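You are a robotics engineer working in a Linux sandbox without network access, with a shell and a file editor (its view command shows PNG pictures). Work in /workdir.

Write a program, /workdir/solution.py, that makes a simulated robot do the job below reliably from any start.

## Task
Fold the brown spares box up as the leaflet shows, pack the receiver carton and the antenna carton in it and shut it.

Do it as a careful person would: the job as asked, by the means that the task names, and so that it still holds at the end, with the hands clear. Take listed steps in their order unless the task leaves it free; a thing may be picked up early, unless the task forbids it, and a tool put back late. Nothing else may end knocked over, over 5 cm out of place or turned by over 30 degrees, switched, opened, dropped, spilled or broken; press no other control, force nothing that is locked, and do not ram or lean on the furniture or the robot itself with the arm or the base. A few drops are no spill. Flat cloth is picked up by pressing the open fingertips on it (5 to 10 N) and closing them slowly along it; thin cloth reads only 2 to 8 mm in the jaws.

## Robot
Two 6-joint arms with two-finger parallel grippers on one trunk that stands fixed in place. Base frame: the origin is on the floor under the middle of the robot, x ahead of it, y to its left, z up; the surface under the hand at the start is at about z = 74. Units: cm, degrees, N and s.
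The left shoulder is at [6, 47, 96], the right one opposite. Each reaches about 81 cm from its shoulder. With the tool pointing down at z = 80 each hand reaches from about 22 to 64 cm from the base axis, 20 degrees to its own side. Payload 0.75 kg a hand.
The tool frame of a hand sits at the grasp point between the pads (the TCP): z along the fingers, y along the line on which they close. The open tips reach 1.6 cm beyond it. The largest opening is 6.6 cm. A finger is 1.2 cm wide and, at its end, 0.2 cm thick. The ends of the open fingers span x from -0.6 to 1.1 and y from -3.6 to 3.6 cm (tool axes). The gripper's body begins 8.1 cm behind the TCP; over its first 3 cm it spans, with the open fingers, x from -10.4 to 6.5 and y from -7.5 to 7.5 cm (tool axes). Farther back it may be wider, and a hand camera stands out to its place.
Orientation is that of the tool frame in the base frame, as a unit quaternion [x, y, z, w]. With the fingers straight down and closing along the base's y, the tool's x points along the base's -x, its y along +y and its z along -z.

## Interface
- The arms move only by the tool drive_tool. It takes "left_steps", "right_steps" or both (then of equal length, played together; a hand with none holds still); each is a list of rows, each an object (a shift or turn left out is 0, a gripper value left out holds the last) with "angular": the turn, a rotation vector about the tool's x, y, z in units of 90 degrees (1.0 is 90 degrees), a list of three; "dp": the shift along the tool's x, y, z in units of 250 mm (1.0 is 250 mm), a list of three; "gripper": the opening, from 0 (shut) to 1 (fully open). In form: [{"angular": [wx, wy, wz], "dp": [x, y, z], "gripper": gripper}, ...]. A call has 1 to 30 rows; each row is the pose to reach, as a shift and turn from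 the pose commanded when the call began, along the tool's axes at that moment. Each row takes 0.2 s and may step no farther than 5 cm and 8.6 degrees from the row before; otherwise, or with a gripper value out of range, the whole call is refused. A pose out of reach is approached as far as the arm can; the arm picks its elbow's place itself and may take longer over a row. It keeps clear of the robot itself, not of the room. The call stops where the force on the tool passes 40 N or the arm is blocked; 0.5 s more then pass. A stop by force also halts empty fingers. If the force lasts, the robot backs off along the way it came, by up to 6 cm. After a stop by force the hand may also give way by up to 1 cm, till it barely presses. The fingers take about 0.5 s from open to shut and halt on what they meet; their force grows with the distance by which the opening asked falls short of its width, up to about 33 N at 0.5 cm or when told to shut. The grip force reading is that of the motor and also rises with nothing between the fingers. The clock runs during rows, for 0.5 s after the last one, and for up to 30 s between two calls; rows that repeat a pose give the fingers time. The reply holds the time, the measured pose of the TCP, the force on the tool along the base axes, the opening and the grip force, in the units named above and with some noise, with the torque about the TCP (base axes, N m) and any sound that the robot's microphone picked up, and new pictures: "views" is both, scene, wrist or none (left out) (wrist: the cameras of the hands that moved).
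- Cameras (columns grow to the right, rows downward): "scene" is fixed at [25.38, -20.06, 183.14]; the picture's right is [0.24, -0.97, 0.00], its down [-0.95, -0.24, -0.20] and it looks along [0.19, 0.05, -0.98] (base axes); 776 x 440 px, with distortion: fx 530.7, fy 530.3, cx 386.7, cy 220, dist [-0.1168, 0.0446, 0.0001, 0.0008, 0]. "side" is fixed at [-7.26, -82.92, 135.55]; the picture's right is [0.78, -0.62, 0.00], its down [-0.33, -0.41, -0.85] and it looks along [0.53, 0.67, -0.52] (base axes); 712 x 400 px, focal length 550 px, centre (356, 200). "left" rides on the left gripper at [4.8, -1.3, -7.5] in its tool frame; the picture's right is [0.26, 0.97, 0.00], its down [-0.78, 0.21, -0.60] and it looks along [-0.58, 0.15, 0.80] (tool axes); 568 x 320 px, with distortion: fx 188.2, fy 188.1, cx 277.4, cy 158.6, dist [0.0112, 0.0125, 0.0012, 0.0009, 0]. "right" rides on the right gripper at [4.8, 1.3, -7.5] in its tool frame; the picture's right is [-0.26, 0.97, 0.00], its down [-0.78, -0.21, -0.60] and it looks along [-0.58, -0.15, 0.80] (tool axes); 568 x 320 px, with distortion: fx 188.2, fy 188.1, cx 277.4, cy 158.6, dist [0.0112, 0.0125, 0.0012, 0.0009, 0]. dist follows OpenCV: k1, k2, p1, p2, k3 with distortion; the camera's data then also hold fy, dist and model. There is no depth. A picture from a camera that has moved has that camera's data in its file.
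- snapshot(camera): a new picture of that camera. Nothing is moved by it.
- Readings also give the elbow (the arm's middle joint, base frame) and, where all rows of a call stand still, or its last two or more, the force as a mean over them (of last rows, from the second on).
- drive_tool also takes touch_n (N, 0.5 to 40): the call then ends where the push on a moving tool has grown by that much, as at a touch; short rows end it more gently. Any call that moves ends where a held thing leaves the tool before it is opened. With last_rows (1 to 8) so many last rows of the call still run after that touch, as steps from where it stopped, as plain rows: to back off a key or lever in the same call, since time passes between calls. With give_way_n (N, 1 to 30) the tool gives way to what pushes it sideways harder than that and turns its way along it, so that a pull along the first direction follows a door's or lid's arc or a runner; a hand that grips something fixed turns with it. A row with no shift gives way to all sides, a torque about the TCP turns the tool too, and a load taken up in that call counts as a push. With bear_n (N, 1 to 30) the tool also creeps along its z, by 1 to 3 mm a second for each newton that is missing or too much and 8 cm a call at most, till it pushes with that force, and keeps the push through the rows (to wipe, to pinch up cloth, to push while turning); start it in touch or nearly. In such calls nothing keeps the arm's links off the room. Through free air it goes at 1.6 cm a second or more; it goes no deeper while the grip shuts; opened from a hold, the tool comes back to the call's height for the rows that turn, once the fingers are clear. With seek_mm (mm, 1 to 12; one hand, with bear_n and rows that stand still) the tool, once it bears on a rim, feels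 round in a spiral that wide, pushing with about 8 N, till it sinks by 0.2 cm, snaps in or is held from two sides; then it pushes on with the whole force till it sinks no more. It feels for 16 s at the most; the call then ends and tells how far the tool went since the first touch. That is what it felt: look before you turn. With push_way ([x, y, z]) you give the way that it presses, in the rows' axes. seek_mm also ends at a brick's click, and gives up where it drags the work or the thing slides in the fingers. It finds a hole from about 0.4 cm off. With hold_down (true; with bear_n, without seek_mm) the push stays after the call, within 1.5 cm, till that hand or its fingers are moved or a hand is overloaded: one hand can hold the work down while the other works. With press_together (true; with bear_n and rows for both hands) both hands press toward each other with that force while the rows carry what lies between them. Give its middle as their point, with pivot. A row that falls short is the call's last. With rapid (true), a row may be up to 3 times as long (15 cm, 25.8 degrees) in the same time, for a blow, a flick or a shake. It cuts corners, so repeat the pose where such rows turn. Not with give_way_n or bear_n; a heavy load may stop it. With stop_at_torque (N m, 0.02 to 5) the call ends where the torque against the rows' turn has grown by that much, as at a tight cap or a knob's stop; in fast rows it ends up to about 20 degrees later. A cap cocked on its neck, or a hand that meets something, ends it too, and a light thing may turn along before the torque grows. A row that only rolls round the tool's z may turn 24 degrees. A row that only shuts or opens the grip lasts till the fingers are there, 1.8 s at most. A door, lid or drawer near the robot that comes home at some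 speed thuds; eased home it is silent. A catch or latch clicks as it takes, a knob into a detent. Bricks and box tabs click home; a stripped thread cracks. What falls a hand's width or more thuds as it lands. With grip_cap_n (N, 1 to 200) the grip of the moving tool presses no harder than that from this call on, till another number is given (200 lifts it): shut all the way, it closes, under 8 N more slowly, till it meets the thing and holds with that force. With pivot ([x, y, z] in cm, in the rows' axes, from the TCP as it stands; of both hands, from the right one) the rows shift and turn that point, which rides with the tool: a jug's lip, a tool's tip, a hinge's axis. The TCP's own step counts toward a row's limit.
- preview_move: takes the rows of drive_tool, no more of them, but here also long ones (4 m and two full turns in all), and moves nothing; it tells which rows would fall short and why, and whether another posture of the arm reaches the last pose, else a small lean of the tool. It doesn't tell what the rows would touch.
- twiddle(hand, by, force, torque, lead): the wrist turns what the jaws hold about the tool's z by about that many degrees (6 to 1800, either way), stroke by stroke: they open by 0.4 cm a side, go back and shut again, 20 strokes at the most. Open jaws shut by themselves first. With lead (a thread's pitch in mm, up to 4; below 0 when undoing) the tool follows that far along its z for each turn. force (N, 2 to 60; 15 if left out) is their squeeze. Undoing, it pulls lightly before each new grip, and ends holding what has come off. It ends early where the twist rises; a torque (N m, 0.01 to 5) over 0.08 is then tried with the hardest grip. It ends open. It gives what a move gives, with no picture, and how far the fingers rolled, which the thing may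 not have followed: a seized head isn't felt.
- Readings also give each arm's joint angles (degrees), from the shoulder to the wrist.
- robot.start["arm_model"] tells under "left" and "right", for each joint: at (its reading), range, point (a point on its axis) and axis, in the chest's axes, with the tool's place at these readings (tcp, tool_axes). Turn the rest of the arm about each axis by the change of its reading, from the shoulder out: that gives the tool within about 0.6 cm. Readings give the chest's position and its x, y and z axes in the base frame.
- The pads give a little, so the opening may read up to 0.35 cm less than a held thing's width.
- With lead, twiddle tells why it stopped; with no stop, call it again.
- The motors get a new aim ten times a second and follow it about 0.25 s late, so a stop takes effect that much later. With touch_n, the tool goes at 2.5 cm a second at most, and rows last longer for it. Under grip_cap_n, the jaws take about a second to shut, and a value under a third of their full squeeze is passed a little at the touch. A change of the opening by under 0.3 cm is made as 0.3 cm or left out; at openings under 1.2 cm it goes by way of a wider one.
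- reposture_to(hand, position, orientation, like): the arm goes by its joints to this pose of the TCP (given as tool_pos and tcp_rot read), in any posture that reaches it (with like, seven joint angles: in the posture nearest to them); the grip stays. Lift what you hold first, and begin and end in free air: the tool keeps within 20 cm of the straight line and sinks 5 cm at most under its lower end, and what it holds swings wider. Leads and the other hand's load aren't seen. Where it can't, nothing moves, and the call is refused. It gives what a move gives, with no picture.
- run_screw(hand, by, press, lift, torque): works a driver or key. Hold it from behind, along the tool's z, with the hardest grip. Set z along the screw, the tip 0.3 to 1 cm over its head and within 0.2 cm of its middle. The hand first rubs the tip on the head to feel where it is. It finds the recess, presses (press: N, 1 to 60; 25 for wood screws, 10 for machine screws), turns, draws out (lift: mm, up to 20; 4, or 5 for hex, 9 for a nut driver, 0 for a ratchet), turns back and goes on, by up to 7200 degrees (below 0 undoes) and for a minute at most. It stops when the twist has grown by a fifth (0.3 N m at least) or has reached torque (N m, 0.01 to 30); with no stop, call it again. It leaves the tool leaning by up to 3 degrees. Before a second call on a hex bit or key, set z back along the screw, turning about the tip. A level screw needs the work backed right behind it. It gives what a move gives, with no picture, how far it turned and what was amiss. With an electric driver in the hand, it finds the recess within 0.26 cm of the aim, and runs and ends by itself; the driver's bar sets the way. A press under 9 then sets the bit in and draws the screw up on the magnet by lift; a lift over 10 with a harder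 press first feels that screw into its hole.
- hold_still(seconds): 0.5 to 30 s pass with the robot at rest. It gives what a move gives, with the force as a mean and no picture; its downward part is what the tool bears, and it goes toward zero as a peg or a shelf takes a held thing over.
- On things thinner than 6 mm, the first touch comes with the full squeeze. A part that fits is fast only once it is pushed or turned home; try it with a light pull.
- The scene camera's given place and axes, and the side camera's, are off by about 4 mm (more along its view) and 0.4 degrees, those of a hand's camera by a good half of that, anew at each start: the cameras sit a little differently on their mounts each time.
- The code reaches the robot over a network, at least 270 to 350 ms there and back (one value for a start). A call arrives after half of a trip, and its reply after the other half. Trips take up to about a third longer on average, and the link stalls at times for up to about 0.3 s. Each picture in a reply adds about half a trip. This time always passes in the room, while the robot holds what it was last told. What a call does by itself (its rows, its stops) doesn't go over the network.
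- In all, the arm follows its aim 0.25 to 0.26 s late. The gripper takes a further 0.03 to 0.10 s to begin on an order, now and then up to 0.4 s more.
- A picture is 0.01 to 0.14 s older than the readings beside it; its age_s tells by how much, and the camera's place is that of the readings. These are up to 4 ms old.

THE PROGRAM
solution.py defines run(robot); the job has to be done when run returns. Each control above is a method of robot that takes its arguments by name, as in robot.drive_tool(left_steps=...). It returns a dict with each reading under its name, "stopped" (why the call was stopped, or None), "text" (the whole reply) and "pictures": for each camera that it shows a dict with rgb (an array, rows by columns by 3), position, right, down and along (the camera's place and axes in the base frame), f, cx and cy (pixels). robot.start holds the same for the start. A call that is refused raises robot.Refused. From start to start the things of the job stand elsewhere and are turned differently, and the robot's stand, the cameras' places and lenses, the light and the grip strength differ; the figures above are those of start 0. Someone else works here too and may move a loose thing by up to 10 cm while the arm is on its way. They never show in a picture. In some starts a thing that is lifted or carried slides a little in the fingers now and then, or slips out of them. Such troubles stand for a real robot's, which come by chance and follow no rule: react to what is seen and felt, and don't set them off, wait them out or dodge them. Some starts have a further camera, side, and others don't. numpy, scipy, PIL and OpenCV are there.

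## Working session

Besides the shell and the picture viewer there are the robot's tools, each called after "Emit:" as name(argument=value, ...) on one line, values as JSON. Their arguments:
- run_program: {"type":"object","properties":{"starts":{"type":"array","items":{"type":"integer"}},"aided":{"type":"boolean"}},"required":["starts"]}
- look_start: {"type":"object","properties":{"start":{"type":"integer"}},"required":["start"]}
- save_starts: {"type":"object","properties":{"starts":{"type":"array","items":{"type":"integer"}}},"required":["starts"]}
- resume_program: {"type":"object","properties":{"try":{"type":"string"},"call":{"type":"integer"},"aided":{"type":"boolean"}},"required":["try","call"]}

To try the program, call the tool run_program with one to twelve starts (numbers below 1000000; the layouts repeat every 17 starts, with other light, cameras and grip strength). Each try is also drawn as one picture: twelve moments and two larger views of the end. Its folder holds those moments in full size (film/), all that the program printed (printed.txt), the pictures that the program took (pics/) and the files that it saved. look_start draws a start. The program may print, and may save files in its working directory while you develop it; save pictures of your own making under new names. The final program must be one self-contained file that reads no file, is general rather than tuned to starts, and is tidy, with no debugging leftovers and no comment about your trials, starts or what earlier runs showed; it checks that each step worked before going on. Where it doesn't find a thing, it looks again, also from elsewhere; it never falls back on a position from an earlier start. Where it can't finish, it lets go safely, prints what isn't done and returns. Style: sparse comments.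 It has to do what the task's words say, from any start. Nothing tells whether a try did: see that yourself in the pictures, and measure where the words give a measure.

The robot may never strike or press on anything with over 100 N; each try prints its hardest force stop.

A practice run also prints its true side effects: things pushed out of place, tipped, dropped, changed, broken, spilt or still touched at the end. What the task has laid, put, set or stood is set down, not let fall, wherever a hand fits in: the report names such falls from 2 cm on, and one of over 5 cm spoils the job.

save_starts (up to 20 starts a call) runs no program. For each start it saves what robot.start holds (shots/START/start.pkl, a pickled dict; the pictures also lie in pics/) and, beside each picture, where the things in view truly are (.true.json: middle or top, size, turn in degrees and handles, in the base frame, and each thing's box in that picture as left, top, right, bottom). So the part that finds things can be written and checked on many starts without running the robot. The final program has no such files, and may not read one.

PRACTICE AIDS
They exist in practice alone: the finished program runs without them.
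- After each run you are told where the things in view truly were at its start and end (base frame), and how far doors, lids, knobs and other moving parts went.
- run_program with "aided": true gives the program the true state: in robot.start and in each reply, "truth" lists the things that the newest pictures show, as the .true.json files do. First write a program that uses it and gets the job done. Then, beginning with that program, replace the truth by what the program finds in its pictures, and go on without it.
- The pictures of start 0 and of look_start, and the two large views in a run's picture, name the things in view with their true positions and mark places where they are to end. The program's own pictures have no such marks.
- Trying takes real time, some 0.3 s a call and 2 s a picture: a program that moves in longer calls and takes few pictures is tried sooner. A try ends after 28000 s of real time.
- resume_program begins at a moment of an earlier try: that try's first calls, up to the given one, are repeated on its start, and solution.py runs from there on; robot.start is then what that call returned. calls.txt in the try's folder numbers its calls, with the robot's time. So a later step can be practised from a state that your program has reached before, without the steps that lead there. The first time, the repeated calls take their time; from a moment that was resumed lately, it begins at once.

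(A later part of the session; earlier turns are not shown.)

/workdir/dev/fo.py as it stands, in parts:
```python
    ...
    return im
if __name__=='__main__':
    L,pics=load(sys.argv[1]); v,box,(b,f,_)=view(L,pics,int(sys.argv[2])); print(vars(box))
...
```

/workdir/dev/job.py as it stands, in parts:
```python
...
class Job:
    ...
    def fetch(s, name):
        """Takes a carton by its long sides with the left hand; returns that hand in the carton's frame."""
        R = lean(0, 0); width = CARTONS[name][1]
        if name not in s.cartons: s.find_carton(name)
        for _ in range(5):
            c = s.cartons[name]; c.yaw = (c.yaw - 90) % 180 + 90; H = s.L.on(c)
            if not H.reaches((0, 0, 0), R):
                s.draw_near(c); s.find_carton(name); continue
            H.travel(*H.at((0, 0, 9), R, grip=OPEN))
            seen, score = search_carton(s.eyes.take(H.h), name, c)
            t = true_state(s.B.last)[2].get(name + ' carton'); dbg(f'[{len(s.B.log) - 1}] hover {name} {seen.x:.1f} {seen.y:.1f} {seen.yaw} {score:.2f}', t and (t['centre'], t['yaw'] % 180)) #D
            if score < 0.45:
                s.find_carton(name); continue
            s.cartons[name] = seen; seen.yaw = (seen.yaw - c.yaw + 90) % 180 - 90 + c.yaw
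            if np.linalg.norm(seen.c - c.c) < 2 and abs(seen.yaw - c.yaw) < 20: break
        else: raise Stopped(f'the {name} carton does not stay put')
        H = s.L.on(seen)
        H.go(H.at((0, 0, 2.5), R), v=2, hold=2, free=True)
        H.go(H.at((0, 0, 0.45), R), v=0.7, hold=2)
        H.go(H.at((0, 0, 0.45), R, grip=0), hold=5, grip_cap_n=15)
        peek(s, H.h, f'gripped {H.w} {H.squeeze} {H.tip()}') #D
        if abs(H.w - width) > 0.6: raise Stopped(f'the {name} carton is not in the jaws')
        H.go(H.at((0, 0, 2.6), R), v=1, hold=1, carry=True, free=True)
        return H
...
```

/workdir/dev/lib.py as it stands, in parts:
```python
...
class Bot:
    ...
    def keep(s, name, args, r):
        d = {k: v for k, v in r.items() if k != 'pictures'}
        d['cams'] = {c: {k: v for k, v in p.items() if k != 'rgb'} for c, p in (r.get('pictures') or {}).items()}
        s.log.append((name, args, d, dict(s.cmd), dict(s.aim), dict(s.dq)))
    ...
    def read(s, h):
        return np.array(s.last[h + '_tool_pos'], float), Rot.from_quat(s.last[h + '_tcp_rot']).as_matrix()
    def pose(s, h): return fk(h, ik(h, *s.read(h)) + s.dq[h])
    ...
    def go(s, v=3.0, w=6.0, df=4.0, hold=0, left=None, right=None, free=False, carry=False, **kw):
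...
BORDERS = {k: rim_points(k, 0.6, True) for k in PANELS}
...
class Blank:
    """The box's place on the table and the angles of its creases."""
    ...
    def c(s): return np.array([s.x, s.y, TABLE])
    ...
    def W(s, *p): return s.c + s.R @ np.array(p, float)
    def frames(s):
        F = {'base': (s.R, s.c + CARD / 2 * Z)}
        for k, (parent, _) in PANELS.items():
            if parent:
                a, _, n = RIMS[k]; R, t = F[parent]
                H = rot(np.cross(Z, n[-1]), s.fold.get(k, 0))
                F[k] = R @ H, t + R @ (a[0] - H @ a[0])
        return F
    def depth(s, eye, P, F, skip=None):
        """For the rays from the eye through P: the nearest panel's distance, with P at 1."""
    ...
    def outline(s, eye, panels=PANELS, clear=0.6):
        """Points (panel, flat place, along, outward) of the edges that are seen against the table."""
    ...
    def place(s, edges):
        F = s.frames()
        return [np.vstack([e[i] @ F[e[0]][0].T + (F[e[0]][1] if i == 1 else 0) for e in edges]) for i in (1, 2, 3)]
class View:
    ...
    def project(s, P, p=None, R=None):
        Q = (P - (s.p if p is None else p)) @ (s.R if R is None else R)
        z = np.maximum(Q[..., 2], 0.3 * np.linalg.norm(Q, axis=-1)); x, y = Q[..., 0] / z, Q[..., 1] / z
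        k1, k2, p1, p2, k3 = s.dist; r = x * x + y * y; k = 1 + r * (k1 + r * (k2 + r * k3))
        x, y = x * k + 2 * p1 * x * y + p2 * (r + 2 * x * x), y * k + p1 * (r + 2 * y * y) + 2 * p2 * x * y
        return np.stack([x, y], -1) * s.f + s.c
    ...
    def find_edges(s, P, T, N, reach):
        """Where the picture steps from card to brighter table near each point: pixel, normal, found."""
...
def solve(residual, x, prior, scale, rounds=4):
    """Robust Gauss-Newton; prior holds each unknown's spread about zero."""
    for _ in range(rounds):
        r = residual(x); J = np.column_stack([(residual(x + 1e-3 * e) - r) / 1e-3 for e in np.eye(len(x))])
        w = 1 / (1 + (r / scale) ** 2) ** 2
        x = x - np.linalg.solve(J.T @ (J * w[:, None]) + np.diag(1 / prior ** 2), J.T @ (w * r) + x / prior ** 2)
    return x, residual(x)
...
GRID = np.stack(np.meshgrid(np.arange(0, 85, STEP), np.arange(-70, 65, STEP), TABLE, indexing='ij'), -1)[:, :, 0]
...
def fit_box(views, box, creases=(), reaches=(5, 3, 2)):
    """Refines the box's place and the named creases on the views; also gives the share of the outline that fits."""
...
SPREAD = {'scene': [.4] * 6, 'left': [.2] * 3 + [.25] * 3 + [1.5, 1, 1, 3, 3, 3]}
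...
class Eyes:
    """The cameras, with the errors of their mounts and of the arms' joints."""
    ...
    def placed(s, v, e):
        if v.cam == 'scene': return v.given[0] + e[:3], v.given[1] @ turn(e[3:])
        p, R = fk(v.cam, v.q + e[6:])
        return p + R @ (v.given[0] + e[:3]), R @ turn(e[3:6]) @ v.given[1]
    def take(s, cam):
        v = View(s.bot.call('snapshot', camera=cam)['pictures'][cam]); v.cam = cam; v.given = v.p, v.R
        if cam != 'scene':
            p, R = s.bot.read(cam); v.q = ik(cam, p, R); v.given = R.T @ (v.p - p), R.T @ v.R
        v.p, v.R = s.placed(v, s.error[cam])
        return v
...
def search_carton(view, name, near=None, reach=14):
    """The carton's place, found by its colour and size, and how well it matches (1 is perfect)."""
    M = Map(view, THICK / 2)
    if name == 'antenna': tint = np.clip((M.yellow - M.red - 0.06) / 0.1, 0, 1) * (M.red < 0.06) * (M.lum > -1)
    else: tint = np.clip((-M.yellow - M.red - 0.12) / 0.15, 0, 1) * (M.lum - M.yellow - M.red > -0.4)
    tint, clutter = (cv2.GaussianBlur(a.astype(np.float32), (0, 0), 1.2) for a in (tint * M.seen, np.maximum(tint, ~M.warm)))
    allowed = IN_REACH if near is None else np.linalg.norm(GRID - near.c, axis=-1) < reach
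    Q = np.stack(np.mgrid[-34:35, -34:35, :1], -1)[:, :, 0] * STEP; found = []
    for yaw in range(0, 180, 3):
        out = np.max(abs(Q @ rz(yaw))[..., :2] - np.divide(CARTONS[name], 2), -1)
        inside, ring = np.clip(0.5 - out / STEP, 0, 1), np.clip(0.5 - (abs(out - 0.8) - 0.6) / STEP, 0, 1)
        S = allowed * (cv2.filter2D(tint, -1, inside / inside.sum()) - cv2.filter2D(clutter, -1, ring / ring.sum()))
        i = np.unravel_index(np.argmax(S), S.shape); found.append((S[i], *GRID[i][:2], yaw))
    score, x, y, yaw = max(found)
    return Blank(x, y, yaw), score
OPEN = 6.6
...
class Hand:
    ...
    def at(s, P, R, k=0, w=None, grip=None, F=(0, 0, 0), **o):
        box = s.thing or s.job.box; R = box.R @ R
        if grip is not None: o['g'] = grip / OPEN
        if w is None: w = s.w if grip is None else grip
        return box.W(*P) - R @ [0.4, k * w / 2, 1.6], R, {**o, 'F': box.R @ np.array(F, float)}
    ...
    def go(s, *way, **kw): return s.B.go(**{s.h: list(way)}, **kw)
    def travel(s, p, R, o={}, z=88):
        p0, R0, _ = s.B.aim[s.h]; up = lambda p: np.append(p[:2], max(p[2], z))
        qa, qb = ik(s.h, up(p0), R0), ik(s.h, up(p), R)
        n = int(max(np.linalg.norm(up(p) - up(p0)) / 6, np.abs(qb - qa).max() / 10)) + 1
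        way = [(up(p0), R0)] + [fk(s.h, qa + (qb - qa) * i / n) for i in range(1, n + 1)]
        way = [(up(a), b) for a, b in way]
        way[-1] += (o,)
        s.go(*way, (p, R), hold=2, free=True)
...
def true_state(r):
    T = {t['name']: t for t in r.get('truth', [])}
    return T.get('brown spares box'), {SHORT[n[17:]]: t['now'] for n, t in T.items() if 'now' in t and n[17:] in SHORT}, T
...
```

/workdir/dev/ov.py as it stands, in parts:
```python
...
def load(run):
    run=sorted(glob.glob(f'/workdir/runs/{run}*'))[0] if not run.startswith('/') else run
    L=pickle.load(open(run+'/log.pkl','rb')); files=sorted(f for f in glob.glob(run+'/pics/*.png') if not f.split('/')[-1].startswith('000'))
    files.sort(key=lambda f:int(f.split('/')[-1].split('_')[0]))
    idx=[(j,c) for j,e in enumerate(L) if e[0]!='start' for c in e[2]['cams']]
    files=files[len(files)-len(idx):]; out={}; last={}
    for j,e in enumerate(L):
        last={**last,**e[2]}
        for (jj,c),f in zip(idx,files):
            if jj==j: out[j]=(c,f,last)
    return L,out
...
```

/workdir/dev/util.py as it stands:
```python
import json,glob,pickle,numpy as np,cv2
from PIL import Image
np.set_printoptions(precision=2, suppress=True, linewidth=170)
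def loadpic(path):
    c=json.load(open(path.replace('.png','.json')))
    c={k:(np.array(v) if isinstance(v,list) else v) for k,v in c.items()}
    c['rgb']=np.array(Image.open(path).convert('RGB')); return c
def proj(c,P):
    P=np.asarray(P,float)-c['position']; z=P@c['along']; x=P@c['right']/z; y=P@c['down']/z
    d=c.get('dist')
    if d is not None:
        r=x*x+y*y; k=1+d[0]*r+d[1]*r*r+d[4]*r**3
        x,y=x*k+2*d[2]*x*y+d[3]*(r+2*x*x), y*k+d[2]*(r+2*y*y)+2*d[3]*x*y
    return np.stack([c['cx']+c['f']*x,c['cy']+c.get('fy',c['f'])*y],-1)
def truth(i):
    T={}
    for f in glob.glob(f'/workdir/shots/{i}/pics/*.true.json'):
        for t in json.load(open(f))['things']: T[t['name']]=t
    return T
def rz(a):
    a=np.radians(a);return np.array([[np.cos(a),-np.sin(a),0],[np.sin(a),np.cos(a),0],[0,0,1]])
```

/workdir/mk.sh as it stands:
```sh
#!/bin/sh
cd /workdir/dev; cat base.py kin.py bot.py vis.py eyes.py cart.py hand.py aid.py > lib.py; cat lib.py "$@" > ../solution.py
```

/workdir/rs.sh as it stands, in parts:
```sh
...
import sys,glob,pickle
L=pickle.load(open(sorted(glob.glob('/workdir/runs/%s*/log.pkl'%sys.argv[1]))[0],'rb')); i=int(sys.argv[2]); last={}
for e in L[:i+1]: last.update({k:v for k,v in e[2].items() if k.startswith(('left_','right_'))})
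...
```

View /workdir/a.png

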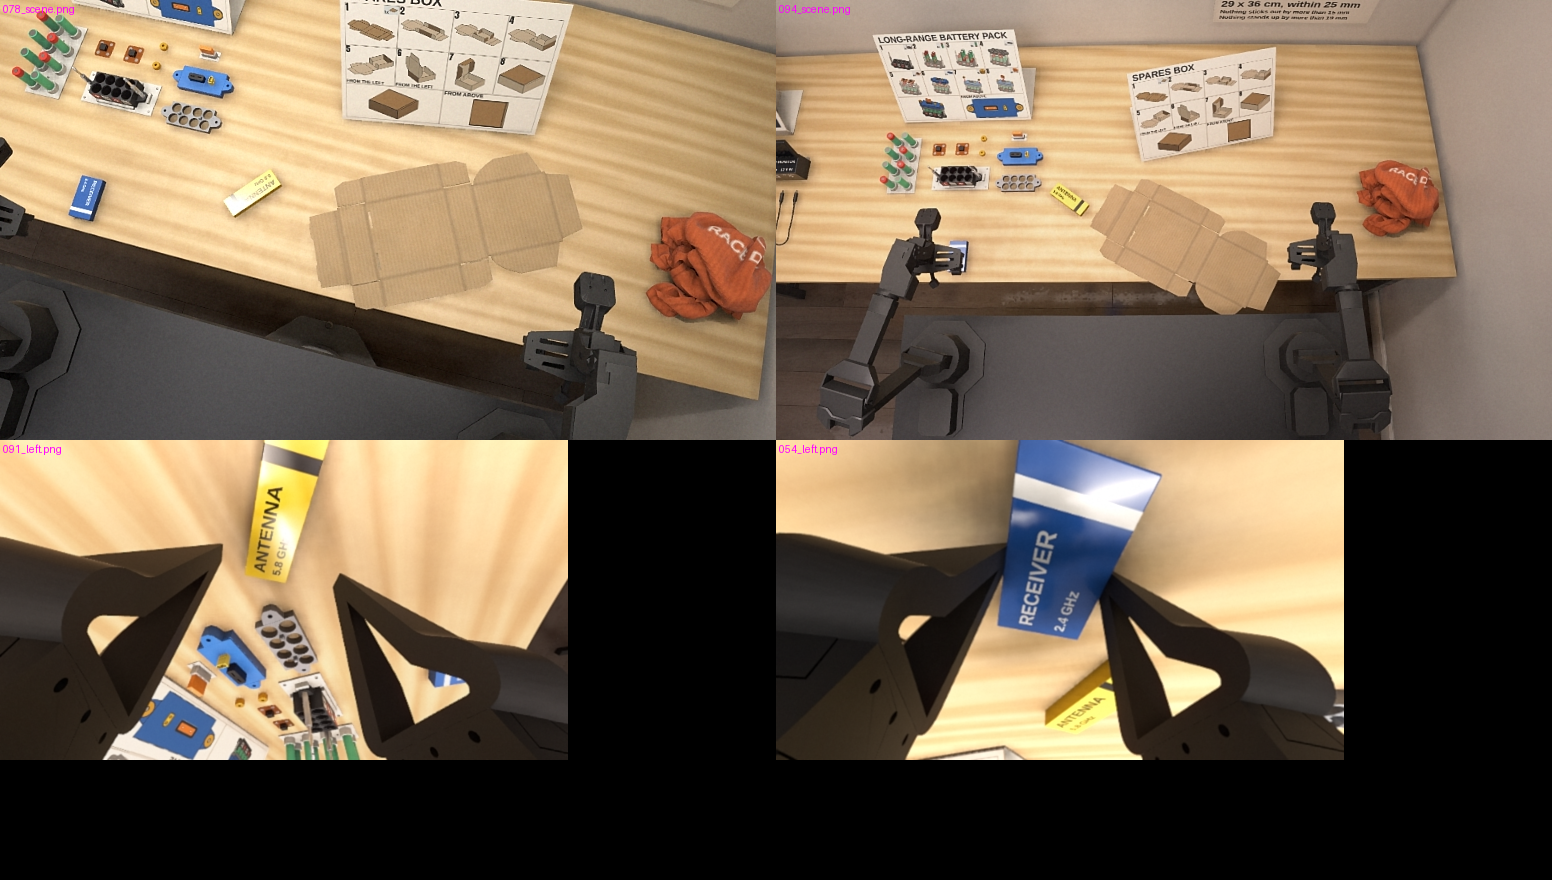

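```bash
cd /workdir; python3 - <<'EOF'
p='/workdir/dev/cart.py'; t=open(p).read()
t=t.replace("""    if name == 'antenna': tint = np.clip((M.yellow - M.red - 0.06) / 0.1, 0, 1) * (M.red < 0.06) * (M.lum > -1)
""","""    if name == 'antenna':
        glare = np.clip((-M.red - 0.02) / 0.04, 0, 0.8) * (M.lum > -0.15) * (M.yellow > -0.32)
        tint = np.maximum(glare, np.clip((M.yellow - M.red - 0.06) / 0.1, 0, 1) * (M.red < 0.06) * (M.lum > -1))
""")
open(p,'w').write(t)
p='/workdir/dev/job.py'; t=open(p).read()
t=t.replace("H.travel(*H.at((0, 0, 9), R, grip=OPEN))","H.travel(*H.at((3.5, 0, 9), R, grip=OPEN))")
t=t.replace("H.go(H.at((0, 0, 2.5), R), v=2, hold=2, free=True)","H.go(H.at((0, 0, 5), R), H.at((0, 0, 2.5), R), v=2, hold=2, free=True)")
open(p,'w').write(t)
EOF
./mk.sh job.py; cat > dev/t.py <<'EOF'
import sys; sys.path.insert(0,'/workdir/dev')
from lib import *
import lib
from util import loadpic, truth
IR=lib.IN_REACH
fs=[(f'/workdir/shots/{i}/pics/000_scene.png',truth(i)['antenna carton']['centre']) for i in (0,4,5,6,7,10,11,12,13,16)]+[('/workdir/runs/045_start0/pics/078_scene.png',[45.5,14.7])]
for f,p in fs:
    v=View(loadpic(f)); far=np.linalg.norm(GRID[...,:2]-p[:2],axis=-1)>8
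    lib.IN_REACH=IR&~far; c,s=search_carton(v,'antenna'); lib.IN_REACH=IR&far; g,sf=search_carton(v,'antenna')
    print(f"{s:.2f} {c.c[:2]-p[:2]} vs {sf:.2f} ({g.x:.0f},{g.y:.0f})")
EOF
python3 dev/t.py
```

```text
0.70 [0.05 0.  ] vs 0.23 (52,26)
0.83 [-0.25 -0.9 ] vs 0.36 (68,65)
0.77 [0.4 0.3] vs 0.22 (60,50)
0.63 [-0.35  0.35] vs 0.38 (66,12)
0.68 [-0.25 -1.  ] vs 0.49 (46,65)
0.70 [-0.75 -0.25] vs 0.41 (65,17)
0.60 [0.  0.3] vs 0.40 (41,65)
0.77 [-0.15 -0.55] vs 0.42 (56,-1)
0.74 [ 1.9  -0.35] vs 0.24 (69,20)
0.72 [-0.45 -0.4 ] vs 0.45 (40,64)
0.65 [ 0.  -0.2] vs 0.20 (53,22)
```

Emit:
run_program(starts=[0,13], aided=true)

```text
start 0: the program ran to its end; ended at 860 s after 361 calls; force stops 0; side effects: spares box back is still touched; picture: runs/046_start0/film.png
truly, at the start (base frame, cm): brown spares box middle [45.5, -20.2, 74.1], turned -155.0 degrees; receiver carton middle [38.3, 13.6, 74.8], turned 153.0 degrees; brown spares box inside top [45.6, -20.3, 74.3], turned -155.0 degrees; antenna carton middle [53.7, 14.5, 74.8], turned 139.0 degrees; brown spares box right side middle [35.5, -24.8, 74.1], turned to -0.0 degrees (shut 90.0, open 0.0); brown spares box right front ear middle [30.7, -14.6, 74.1], turned to -0.0 degrees (shut 90.0, open 0.0); brown spares box right back ear middle [40.3, -35.0, 74.1], turned to 0.0 degrees (shut 90.0, open 0.0); brown spares box front wall middle [40.6, -9.7, 74.1], turned to -0.0 degrees (shut 90.0, open 0.0); brown spares box wall top middle [39.2, -6.8, 74.1], turned to -0.0 degrees (shut 90.0, open 0.0); brown spares box back wall middle [50.4, -30.6, 74.1], turned to -0.0 degrees (shut 90.0, open 0.0); brown spares box inner wall middle [37.9, -4.0, 74.1], turned to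 -0.0 degrees (shut 90.0, open 0.0); brown spares box left side middle [55.5, -15.5, 74.1], turned to -0.0 degrees (shut 90.0, open 0.0); brown spares box left front ear middle [50.7, -5.3, 74.1], turned to -0.0 degrees (shut 90.0, open 0.0); brown spares box left back ear middle [60.2, -25.7, 74.1], turned to 0.0 degrees (shut 90.0, open 0.0); brown spares box right lid wing middle [46.2, -45.1, 74.1], turned to 0.0 degrees (shut 90.0, open 0.0); brown spares box lid middle [55.0, -40.6, 74.1], turned to 0.0 degrees (shut 90.0, open 0.0)
truly, at the end (base frame, cm): brown spares box middle [35.8, -1.3, 74.1], turned -168.0 degrees; receiver carton middle [36.2, 50.4, 74.8], turned -178.0 degrees; brown spares box inside top [35.9, -1.5, 74.3], turned -168.0 degrees; antenna carton middle [36.0, 40.5, 74.8], turned -179.0 degrees; brown spares box back wall middle [38.2, -12.6, 74.1], turned to -0.0 degrees (shut 90.0, open 0.0); brown spares box left front ear middle [43.2, 11.8, 76.4], turned to -1.4 degrees (shut 90.0, open 0.0); brown spares box right back ear middle [31.6, -11.3, 77.7], turned to 79.3 degrees (shut 90.0, open 0.0); brown spares box left back ear middle [45.1, -8.5, 78.2], turned to 78.2 degrees (shut 90.0, open 0.0); brown spares box lid middle [40.5, -23.3, 74.1], turned to 0.0 degrees (shut 90.0, open 0.0); brown spares box wall top middle [32.8, 13.1, 74.2], turned to 0.3 degrees (shut 90.0, open 0.0); brown spares box front wall middle [33.5, 10.0, 74.2], turned to 0.0 degrees (shut 90.0, open 0.0); brown spares box inner wall middle [32.2, 16.1, 74.8], turned to 13.7 degrees (shut 90.0, open 0.0); brown spares box left lid wing middle [50.3, -21.6, 74.2], turned to 0.2 degrees (shut 90.0, open 0.0); brown spares box left side middle [45.5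, 0.7, 76.4], turned to 53.3 degrees (shut 90.0, open 0.0); brown spares box right lid wing middle [30.9, -25.7, 74.2], turned to 0.1 degrees (shut 90.0, open 0.0); brown spares box right side middle [27.1, -3.2, 76.9], turned to 73.2 degrees (shut 90.0, open 0.0)
truly, parts that move: brown spares box right side turns from 90 (shut) to 0 (open) degrees: -0 at the start, -0 to 135.3 on the way, 73.2 at the end; brown spares box right front ear turns from 90 (shut) to 0 (open) degrees: -0 at the start, -1.8 to 145.6 on the way, 78.9 at the end; brown spares box right back ear turns from 90 (shut) to 0 (open) degrees: 0 at the start, -1.8 to 147.5 on the way, 79.3 at the end; brown spares box front wall turns from 90 (shut) to 0 (open) degrees: -0 at the start, -0.2 to 0.4 on the way, 0 at the end; brown spares box wall top turns from 90 (shut) to 0 (open) degrees: -0 at the start, -0.1 to 9.9 on the way, 0.3 at the end; brown spares box back wall turns from 90 (shut) to 0 (open) degrees: -0 at the start, -0 to 0.2 on the way, -0 at the end; brown spares box inner wall turns from 90 (shut) to 0 (open) degrees: -0 at the start, -0 to 35.3 on the way, 13.7 at the end; brown spares box left side turns from 90 (shut) to 0 (open) degrees: -0 at the start, -0 to 127.8 on the way, 53.3 at the end
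Not done: fold the front ears in - stopped in row 14 (left hand): the arm was blocked (hand on something outside); the commanded pose is now the measured one

start 13: the program ran to its end; ended at 971 s after 397 calls; force stops 0; side effects: spares box front is still touched; spares box roll is still touched; spares box inner is still touched; spares box right dust is still touched; picture: runs/046_start13/film.png
truly, at the start (base frame, cm): brown spares box middle [42.0, -10.6, 74.1], turned 151.0 degrees; receiver carton middle [38.2, 15.1, 74.8], turned 54.0 degrees; brown spares box inside top [41.9, -10.8, 74.3], turned 151.0 degrees; antenna carton middle [61.6, 17.6, 74.8], turned -127.0 degrees; brown spares box right back ear middle [26.9, -15.2, 74.1], turned to 0.0 degrees (shut 90.0, open 0.0); brown spares box back wall middle [36.5, -20.7, 74.1], turned to -0.0 degrees (shut 90.0, open 0.0); brown spares box right side middle [32.3, -5.3, 74.1], turned to -0.0 degrees (shut 90.0, open 0.0); brown spares box right lid wing middle [22.3, -25.9, 74.1], turned to -0.0 degrees (shut 90.0, open 0.0); brown spares box lid middle [31.2, -30.4, 74.1], turned to 0.0 degrees (shut 90.0, open 0.0); brown spares box left back ear middle [46.3, -25.8, 74.1], turned to 0.0 degrees (shut 90.0, open 0.0); brown spares box left side middle [51.7, -15.9, 74.1], turned to -0.0 degrees (shut 90.0, open 0.0); brown spares box right front ear middle [37.7, 4.5, 74.1], turned to -0.0 degrees (shut 90.0, open 0.0); brown spares box front wall middle [47.5, -0.5, 74.1], turned to -0.0 degrees (shut 90.0, open 0.0); brown spares box left lid wing middle [39.8, -35.4, 74.1], turned to 0.0 degrees (shut 90.0, open 0.0); lithium cell middle [58.5, 73.5, 77.9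], turned 90.0 degrees; lithium cell middle [58.5, 68.7, 77.9], turned 90.0 degrees
truly, at the end (base frame, cm): brown spares box middle [28.1, 35.6, 92.1], turned -178.0 degrees; receiver carton middle [36.4, 50.0, 74.8], turned 0.0 degrees; brown spares box inside top [28.1, 35.4, 92.1], turned -178.0 degrees; antenna carton middle [36.4, 40.1, 74.8], turned 180.0 degrees; brown spares box inner wall middle [26.6, 42.0, 102.5], turned to 95.3 degrees (shut 90.0, open 0.0); brown spares box wall top middle [26.5, 44.8, 102.3], turned to 16.6 degrees (shut 90.0, open 0.0); brown spares box front wall middle [26.9, 43.9, 99.3], turned to 38.3 degrees (shut 90.0, open 0.0); brown spares box right front ear middle [21.2, 41.0, 98.9], turned to 80.4 degrees (shut 90.0, open 0.0); brown spares box left front ear middle [33.0, 41.6, 100.5], turned to 76.9 degrees (shut 90.0, open 0.0); brown spares box right side middle [19.2, 33.8, 93.4], turned to 78.5 degrees (shut 90.0, open 0.0); brown spares box left side middle [36.7, 34.4, 95.5], turned to 75.5 degrees (shut 90.0, open 0.0); brown spares box left back ear middle [35.0, 25.8, 90.6], turned to 62.5 degrees (shut 90.0, open 0.0); brown spares box right back ear middle [22.6, 25.4, 89.1], turned to 61.9 degrees (shut 90.0, open 0.0); brown spares box back wall middle [29.1, 25.8, 86.1], turned to 1.4 degrees (shut 90.0, open 0.0); brown spares box lid middle [30.1, 16.1, 80.9], turned to 3.3 degrees (shut 90.0, open 0.0); brown spares box left lid wing middle [40.0, 16.2, 82.0], turned to 0.3 degrees (shut 90.0, open 0.0)
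truly, parts that move: brown spares box right back ear turns from 90 (shut) to 0 (open) degrees: 0 at the start, -0.6 to 146 on the way, 61.9 at the end; brown spares box back wall turns from 90 (shut) to 0 (open) degrees: -0 at the start, -0.5 to 11.2 on the way, 1.4 at the end; brown spares box right side turns from 90 (shut) to 0 (open) degrees: -0 at the start, -0 to 134.4 on the way, 78.5 at the end; brown spares box right lid wing turns from 90 (shut) to 0 (open) degrees: -0 at the start, -0 to 0.1 on the way, 0.1 at the end; brown spares box lid turns from 90 (shut) to 0 (open) degrees: 0 at the start, -0.5 to 8.6 on the way, 3.3 at the end; brown spares box left back ear turns from 90 (shut) to 0 (open) degrees: 0 at the start, 0 to 146.6 on the way, 62.5 at the end; brown spares box left side turns from 90 (shut) to 0 (open) degrees: -0 at the start, -0 to 129.9 on the way, 75.5 at the end; brown spares box right front ear turns from 90 (shut) to 0 (open) degrees: -0 at the start, -0.6 to 147.3 on the way, 80.4 at the end
Not done: roll the front wall over - the box is not in sight
```

```bash
cd /workdir; sed -n '/lay the blank/,$p' runs/046_start0/dbg.txt | cut -c1-230; echo; sed -n '/lay the blank/,$p' runs/046_start13/dbg.txt | cut -c1-230
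```

```text
== [78] lay the blank square
[80] look  0.85 0.89 | (45.5,-20.2,205) d(0.1,-0.8,1) 
[91] look slid 0.67 0.72 | (39.8,-9.9,206) d(0.2,-0.9,1) 
[102] look slid 0.66 0.68 | (38.4,-7.3,206) d(0.3,-0.8,0) 
[118] look square 0.68 0.69 | (38.6,-8.7,190) d(0.5,-0.7,1) 
[128] look slid 0.67 0.68 | (38.3,-7.5,190) d(0.6,-0.8,1) 
== [128] learn the arms' errors
[129] look  0.67 0.68 | (38.3,-7.5,190) d(0.6,-0.8,1) 
[174] look  0.67 0.68 | (38.3,-7.5,190) d(0.6,-0.8,1) 
calibrated [197, 69, 112, 72, 104, 80, 109, 79, 108, 65, 19, 68, 37, 59, 84, 66, 118, 101, 162] 0.89 [ 2.08  0.12  0.16 -2.82 -4.8   2.63] [-0.76  0.06  0.   -0.76 -0.1  -3.32]
[175] calibrated | (38.3,-7.5,190) d(0.6,-0.7,1) 
== [175] fold the far side up
[191] look square 0.61 0.62 | (38.2,-8.4,184) d(0.6,-0.7,0) 
[194] hover (1, 0) | (38.2,-8.4,184) d(0.6,-0.7,0) 
[207] rolled [-0.08  0.19  0.13] [array([ 0.04, -0.02,  0.01]), 6.33, 8.7, (6.3, 9.8), (6.27, 9.6), (6.21, 9.4), (6.17, 8.0), (6.1, 5.9), (5.92, 5.2), (5.25, 0.1)] | (37.7,-8.6,184) d(1.1,-0.5,0) SF=17
[212] look pinched 0.56 0.60 | (37.5,-8.7,184) d(0.7,-0.7,1) 
[225] mid [-0.67  0.2   0.08] | (37.3,-8.9,183) d(0.9,-0.5,-0) SF=92
[230] over [-0.1   0.11  0.23] | (37.3,-8.9,183) d(0.9,-0.5,-0) SF=128
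[237] look rest 0.50 0.60 | (37.3,-9.0,183) d(0.7,-0.6,1) 
== [237] fold the near side up
[247] look slid 0.59 0.61 | (38.2,-7.5,182) d(0.7,-0.7,0) 
[250] hover (1, 0) | (38.2,-7.5,182) d(0.7,-0.7,0) SF=74
[263] rolled [-0.04 -0.17  0.12] [array([-0.1 , -0.15,  0.01]), 6.38, 10.4, (6.36, 9.2), (6.33, 8.9), (6.28, 9.3), (6.23, 7.3), (6.17, 5.5), (6.05, 7.1), (5.88, 7.1)] | (38.3,-7.5,182) d(0.6,-0.7,0) SN=48 SF=74
[268] look pinched 0.62 0.62 | (38.7,-7.4,182) d(0.7,-0.6,1) 
[281] mid [ 0.97 -0.17 -0.13] | (38.7,-7.4,182) d(0.7,-0.6,1) SN=92 SF=73
[286] over [-0.25 -0.15  0.12] | (38.7,-7.4,182) d(0.7,-0.6,1) SN=135 SF=73 ENf=-2 ENb=-2
[293] look rest 0.65 0.67 | (38.8,-7.4,182) d(0.7,-0.6,1) 
== [293] start the inner wall
[304] look slid 0.57 0.64 | (37.6,-0.3,183) d(0.9,-0.7,1) 
[306] hover (0, -1) | (37.6,-0.3,183) d(0.9,-0.7,1) SN=78 SF=73
[319] rolled [-0.2  -0.06  0.12] [array([ 0.09, -0.16,  0.04]), 6.03, 8.2, (5.88, 10.3), (5.86, 9.5), (5.85, 9.0), (5.84, 8.8), (5.81, 7.5), (5.78, 6.7), (5.72, 6.8)] | (37.7,-0.5,182) d(0.8,-0.5,0) SN=78 SF=73 top=10 inn=35
[323] look pinched 0.53 0.62 | (37.7,-0.7,182) d(0.9,-0.6,1) inn=14
== [323] fold the back ears in
[334] ear [-0.01  0.07  0.01] | (37.9,-1.0,182) d(0.7,-0.3,1) SN=74 SF=73 ENb=148 inn=14
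[340] ear [-0.03  0.09 -0.11] | (38.0,-1.0,182) d(0.6,-0.3,1) SN=73 SF=70 ENb=80 EFb=145 inn=14
[346] look ears 0.57 0.57 | (38.0,-1.0,182) d(0.8,-0.7,1) ENb=80 inn=14
== [346] fold the front ears in
[357] ear [-0.28  0.12  0.12] | (38.1,-0.8,182) d(0.7,-0.9,1) SN=73 SF=68 ENf=146 ENb=80 EFb=78 inn=14

== [73] lay the blank square
[75] look  0.63 0.65 | (42.0,-10.6,151) d(0.3,0.0,-0) 
[85] look slid 0.52 0.59 | (38.7,-7.8,153) d(0.3,0.1,0) 
[103] look square 0.63 0.66 | (39.6,-7.7,174) d(0.3,-0.1,-0) 
== [103] learn the arms' errors
[104] look  0.63 0.65 | (39.6,-7.7,174) d(0.3,-0.1,-0) 
[150] look  0.63 0.66 | (39.6,-7.7,174) d(0.3,-0.1,-0) 
calibrated [185, 93, 123, 92, 72, 83, 92, 43, 98, 34, 33, 92, 53, 67, 86, 86, 101, 94, 129] 0.88 [ 2.67 -0.05  0.   -5.34 -2.85 -1.09] [-1.16 -0.21  0.19  1.99  0.13 -0.16]
[151] calibrated | (39.6,-7.7,174) d(0.4,-0.2,-0) 
== [151] fold the far side up
[161] look slid 0.61 0.63 | (38.7,-8.0,175) d(0.3,-0.2,1) 
[177] look square 0.63 0.68 | (39.0,-8.2,178) d(0.3,-0.2,0) 
[179] hover (1, 0) | (39.0,-8.2,178) d(0.3,-0.2,0) 
[192] rolled [-0.23  0.08  0.23] [array([-0.09, -0.08,  0.08]), 6.13, 8.7, (6.09, 9.2), (6.07, 9.1), (6.03, 8.8), (5.98, 7.6), (5.94, 5.8), (5.8, 5.9), (5.63, 5.2)] | (38.9,-8.3,178) d(0.4,-0.1,0) SF=44
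[196] look pinched 0.59 0.65 | (38.5,-8.4,178) d(0.4,-0.2,1) 
[209] mid [-0.85  0.32  0.03] | (38.4,-8.6,177) d(0.5,-0.0,-0) SF=92
[214] over [-0.16  0.28  0.17] | (38.4,-8.7,177) d(0.5,0.1,-0) SF=130
[221] look rest 0.61 0.65 | (38.4,-8.6,177) d(0.3,-0.2,0) 
== [221] fold the near side up
[224] hover (1, 0) | (38.4,-8.6,177) d(0.3,-0.2,0) SF=75
[237] rolled [-0.06 -0.04  0.17] [array([0.13, 0.  , 0.09]), 6.15, 9.0, (6.13, 8.9), (6.11, 9.5), (6.07, 8.6), (6.03, 7.3), (5.98, 6.1), (5.9, 8.9), (5.86, 6.4)] | (38.6,-8.6,177) d(0.1,-0.3,0) SN=47 SF=75
[242] look pinched 0.63 0.66 | (39.0,-8.5,176) d(0.3,-0.1,0) 
[255] mid [ 0.97 -0.12 -0.29] | (39.0,-8.5,177) d(0.3,-0.1,1) SN=92 SF=75
[260] over [-0.13 -0.12  0.07] | (39.1,-8.5,177) d(0.2,-0.2,1) SN=134 SF=75
[267] look rest 0.48 0.66 | (39.0,-8.5,177) d(0.3,-0.2,1) 
== [267] start the inner wall
[278] look slid 0.53 0.66 | (38.2,-1.2,177) d(0.4,-0.2,0) 
[280] hover (0, -1) | (38.2,-1.2,177) d(0.4,-0.2,0) SN=77 SF=75
[293] rolled [-0.16 -0.37  0.15] [array([-0.  , -0.04,  0.15]), 5.9, 11.9, (5.88, 11.6), (5.88, 11.1), (5.86, 9.9), (5.84, 10.0), (5.8, 8.2), (5.75, 7.5), (5.69, 6.0)] | (38.4,-1.2,177) d(0.2,-0.2,0) SN=77 SF=75 top=9 inn=36
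[297] look pinched 0.51 0.65 | (38.5,-1.0,177) d(0.4,-0.2,0) inn=14
== [297] fold the back ears in
[308] ear [ 0.03 -0.01 -0.16] | (38.5,-1.2,177) d(0.4,0.0,0) SN=74 SF=74 ENb=146 inn=14
[314] ear [ 0.    0.02 -0.12] | (38.5,-1.2,177) d(0.4,0.0,0) SN=74 SF=72 ENb=79 EFb=147 inn=14
[320] look ears 0.50 0.52 | (38.5,-1.2,177) d(0.4,-0.2,0) ENb=79 inn=14
== [320] fold the front ears in
[331] ear [-0.06 -0.05 -0.07] | (38.5,-1.2,177) d(0.4,-0.2,0) SN=74 SF=69 ENf=147 ENb=79 EFb=80 inn=14
[337] ear [0.26 0.11 0.01] | (38.5,-1.2,177) d(0.4,-0.2,0) SN=74 SF=71 ENf=80 ENb=79 EFf=144 EFb=80 inn=14
[343] look ears 0.55 0.64 | (38.5,-1.2,177) d(0.4,-0.2,0) ENf=80 ENb=79 inn=14
== [343] roll the front wall over
[354] up | (38.8,-0.9,177) d(0.1,-0.5,0) SN=74 SF=68 ENf=86 ENb=79 EFf=85 EFb=80 fro=80 top=8 inn=26
[357] rest | (38.8,-1.0,177) d(0.1,-0.4,0) SN=74 SF=68 ENf=80 ENb=79 EFf=78 EFb=80 fro=39 inn=16
[368] braced [-0.32  3.88  4.71] 3.36 0.0 | (39.0,-0.9,177) d(-0.1,-0.5,0) SN=87 SF=83 ENf=83 ENb=82 EFf=78 EFb=82 fro=37 inn=16
[370] up | (39.0,-0.9,177) d(-0.1,-0.5,0) SN=88 SF=83 ENf=90 ENb=82 EFf=91 EFb=82 fro=90 top=8 inn=25
[373] 90 [-0.57 -0.14  0.35] 4.83 1.0 | (39.0,-0.9,177) d(-0.1,-0.5,0) SN=88 SF=83 ENf=90 ENb=81 EFf=95 EFb=81 fro=90 top=49 inn=34
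  left the tool
[377] 89 [-0.55  0.04  0.49] 3.91 1.2 | (39.0,-1.0,177) d(-0.1,-0.4,0) SN=87 SF=84 ENf=90 ENb=81 EFf=92 EFb=80 fro=90 top=43 inn=82
  shut 3.53 [-0.28 -6.78  1.94] 2.0
  left the tool
  shut 2.9 [-0.16 -7.2   1.55] 1.7
  left the tool
  shut 2.25 [-0.02 -7.57  1.33] 1.0
  shut 1.39 [ 0.03 -8.02  1.17] 3.4
  left the tool
  shut 0.88 [-0.06 -8.34  1.45] 14.5
  shut 0.82 [-0.09 -8.38  1.51] 29.1
[388] shut | (38.9,-1.2,177) d(-0.0,-0.2,0) t1 SN=88 SF=88 ENf=90 ENb=78 EFf=90 EFb=76 fro=90 top=58 inn=121
[391] open | (39.1,0.2,177) d(-0.2,-1.6,0) SN=87 SF=87 ENf=89 ENb=71 EFf=89 EFb=76 fro=85 top=37 inn=90
[397] look tray 0.10 0.10 | (28.1,35.6,182) d(19.0,-44.3,3) t33 SN=78 SF=76 ENf=80 ENb=62 EFf=77 EFb=62 fro=38 top=17 inn=95 lid=3
```

```bash
cd /workdir; cat > dev/rep.py <<'EOF'
import sys,glob,os; sys.path.insert(0,'/workdir/dev')
from lib import *
import lib
from util import loadpic
lib.dbg=print
class Run:
    def __init__(s,name):
        s.dir=sorted(glob.glob(f'/workdir/runs/{name}*'))[0]; s.L=L=pickle.load(open(s.dir+'/log.pkl','rb'))
        files=[f for f in glob.glob(s.dir+'/pics/*.png') if not f.split('/')[-1].startswith('000')]
        files.sort(key=lambda f:int(f.split('/')[-1].split('_')[0]))
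        idx=[(j,c) for j,e in enumerate(L) if e[0]!='start' for c in e[2]['cams']]
        s.pics=dict((j,(c,f)) for (j,c),f in zip(idx,files[len(files)-len(idx):])); s.last=[]; last={}
        for e in L: last={**last,**e[2]}; s.last.append(last)
        s.states={j:pickle.loads(e[2]['state']) for j,e in enumerate(L) if 'state' in e[2]}
    def error(s,j): return s.states[max([k for k in s.states if k<=j] or [min(s.states)])][4]
    def view(s,j,error=None):
        c,f=s.pics[j]; assert c in f; last=s.last[j]
        class B:
            def call(s,*a,**k): return {'pictures':{c:loadpic(f)}}
            def read(s,h): return np.array(last[h+'_tool_pos']),Rot.from_quat(last[h+'_tcp_rot']).as_matrix()
        E=Eyes(B()); E.error=error or s.error(j); return E.take(c)
    def truth(s,j):
        b,f,_=true_state(s.L[j][2]); return b and Blank(*b['centre'][:2],b['yaw']%360,f)
    def box(s,j):
        k=max(i for i in range(j+1) if 'box' in s.L[i][2]); return Blank(**s.L[k][2]['box'])
def tile(ims,cols,out='/workdir/a.png'):
    h=max(i.shape[0] for i in ims); w=max(i.shape[1] for i in ims); M=np.zeros((h*((len(ims)+cols-1)//cols),w*cols,3),np.uint8)
    for j,im in enumerate(ims): M[j//cols*h:j//cols*h+im.shape[0],j%cols*w:j%cols*w+im.shape[1]]=im
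    cv2.imwrite(out,M[...,::-1])
def wire(v,box,s=1.4,tag=''):
    im=cv2.resize(v.rgb.astype(np.uint8),None,fx=s,fy=s,interpolation=cv2.INTER_CUBIC)
    if box:
        F=box.frames()
        for k,(R,t) in F.items():
            P=BORDERS[k][:,0]@R.T+t; ok=box.depth(v.p,P,F,k)>0.99
            for q in v.project(P[ok]): cv2.circle(im,tuple(np.int32((q+.5)*s-.5)),1,(255,0,255),-1)
    cv2.putText(im,tag,(5,18),0,.6,(255,0,255),2); return im
def crop(v,box,s=2.4,tag='',draw=False,c=(0,8,0),hw=(85,130)):
    im=wire(v,box if draw else None,s); c=np.int32(v.project(box.W(*c))*s); h,w=int(hw[0]*s),int(hw[1]*s)
    im=im[max(c[1]-h,0):c[1]+h,max(c[0]-w,0):c[0]+w].copy(); cv2.putText(im,tag,(5,18),0,.6,(255,0,255),2); return im
if __name__=='__main__':
    # rep.py RUN cols [w]call...   (w: draw believed box with true folds)
    r=Run(sys.argv[1]); ims=[]
    for a in sys.argv[3:]:
        j=int(a.strip('w')); v=r.view(j); b=r.box(j); t=r.truth(j)
        if t: b.fold={**b.fold,**t.fold}
        ims.append(crop(v,b,2.2,str(j),'w' in a) if v.cam=='scene' else wire(v,b if 'w' in a else None,1.0+0.4*('w' in a),str(j)))
    tile(ims,int(sys.argv[2]))
EOF
grep -h hover runs/046_start*/dbg.txt | grep -e rece -e ante; cat > dev/t.py <<'EOF'
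from rep import *
import lib
for name,sets in (('046_start0',((4,33),(129,175))),('046_start13',((4,32),(104,151)))):
    r=Run(name); err=r.error(200); marks=[]; places=[]; true=[]
    for i,(a,b) in enumerate(sets):
        box=r.box(b+0 if 'box' in r.L[b][2] else b-1); t=r.truth(a); true.append([t.x,t.y,t.yaw])
        vs=[r.view(j,err) for j in r.pics if a<j<b-1 or j==b]
        box,_=fit_box(vs,t); places.append([box.x,box.y,box.yaw])
        for v in vs:
            P,T,N=box.place(box.outline(v.p)); uv,n,ok=v.find_edges(P,T,N,3); marks.append((v,i,(P[ok]-box.c)@box.R,uv[ok],n[ok]))
    def fit(spread,placeprior,start):
        start=np.array(start)
        def unpack(x): return dict(zip(SPREAD, np.split(x[:30], [6, 18]))), start + x[30:].reshape(-1, 3)
        def residual(x):
            error, pl = unpack(x); out = []
            for v, i, P, uv, n in marks:
                b = Blank(*pl[i]); out.append(np.sum((v.project(P @ b.R.T + b.c, *Eyes.placed(None,v, error[v.cam])) - uv) * n, 1))
            return np.concatenate(out) / 2
        x=np.concatenate([*err.values(),0*start.ravel()]); pr=np.concatenate([*spread.values(),np.tile(placeprior,len(start))])
        x,res=solve(residual,x,pr,3,4); x,res=solve(residual,x,pr,.6,8); e,pl=unpack(x); res*=2
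        print('cost',np.sum(res**2/(1+(res/1.2)**2)).round(1),'rms',np.sqrt(np.mean(res[abs(res)<1.5]**2)).round(3),'place err',(pl-true).ravel()); 
        for k in e: print('   ',k,e[k])
    print(name); fit(SPREAD,[3,3,3.],places); fit(SPREAD,[.01,.01,.3],true)
EOF
cd dev; python3 t.py
```

```text
[37] hover receiver 39.5 13.0 150 0.85 ([38.3, 13.6, 74.8], 153.0)
[62] hover antenna 52.0 6.8 90 0.37 ([45.3, 14.6, 74.8], 139.0)
[66] hover antenna 46.5 13.8 138 0.76 ([45.3, 14.6, 74.8], 139.0)
[36] hover receiver 38.8 15.5 54 0.86 ([38.2, 15.1, 74.8], 54.0)
[61] hover antenna 54.0 17.5 54 0.57 ([53.4, 17.4, 74.8], 53.0)
046_start0
cost 577.9 rms 0.471 place err [ 0.41 -0.68 -0.76  0.7  -0.6  -1.24]
    scene [ 0.25 -0.15 -0.19  0.14  0.2   0.96]
    left [ 0.02 -0.08 -0.37 -0.14 -0.26 -0.01  2.09  0.09  0.19 -2.83 -4.78  2.64]
    right [-0.14  0.15 -0.04 -0.03  0.19 -0.05 -0.75  0.08 -0.02 -0.76 -0.09 -3.31]
cost 841.0 rms 0.509 place err [-0.   -0.    0.04  0.01 -0.   -0.28]
    scene [ 0.08  0.06 -0.12  0.01 -0.09  0.15]
    left [ 0.01 -0.09  0.2  -0.14 -0.41 -0.01  1.96 -1.73  2.67 -2.44 -5.2   3.07]
    right [-0.13  0.16 -0.03 -0.02  0.17 -0.05  0.23  0.1  -0.05 -0.73 -0.08 -3.23]
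046_start13
cost 536.9 rms 0.478 place err [ 0.32 -0.23 -0.05  0.36 -0.23  0.04]
    scene [ 0.07  0.03 -0.62 -0.34 -0.14  0.3 ]
    left [ 0.25 -0.12 -0.27  0.16 -0.23  0.01  2.67 -0.05  0.01 -5.35 -2.85 -1.1 ]
    right [-0.04  0.13 -0.21  0.04 -0.05 -0.02 -1.16 -0.2   0.18  1.98  0.13 -0.15]
cost 613.7 rms 0.522 place err [ 0.   -0.    0.07  0.    0.    0.18]
    scene [ 0.02  0.05 -0.59 -0.44 -0.22  0.21]
    left [ 0.26 -0.1  -0.14  0.21 -0.21  0.01  2.7  -0.87  1.25 -5.19 -3.15 -1.  ]
    right [-0.04  0.13 -0.19  0.03 -0.05 -0.02 -0.81 -0.33  0.38  2.13  0.09 -0.02]
```

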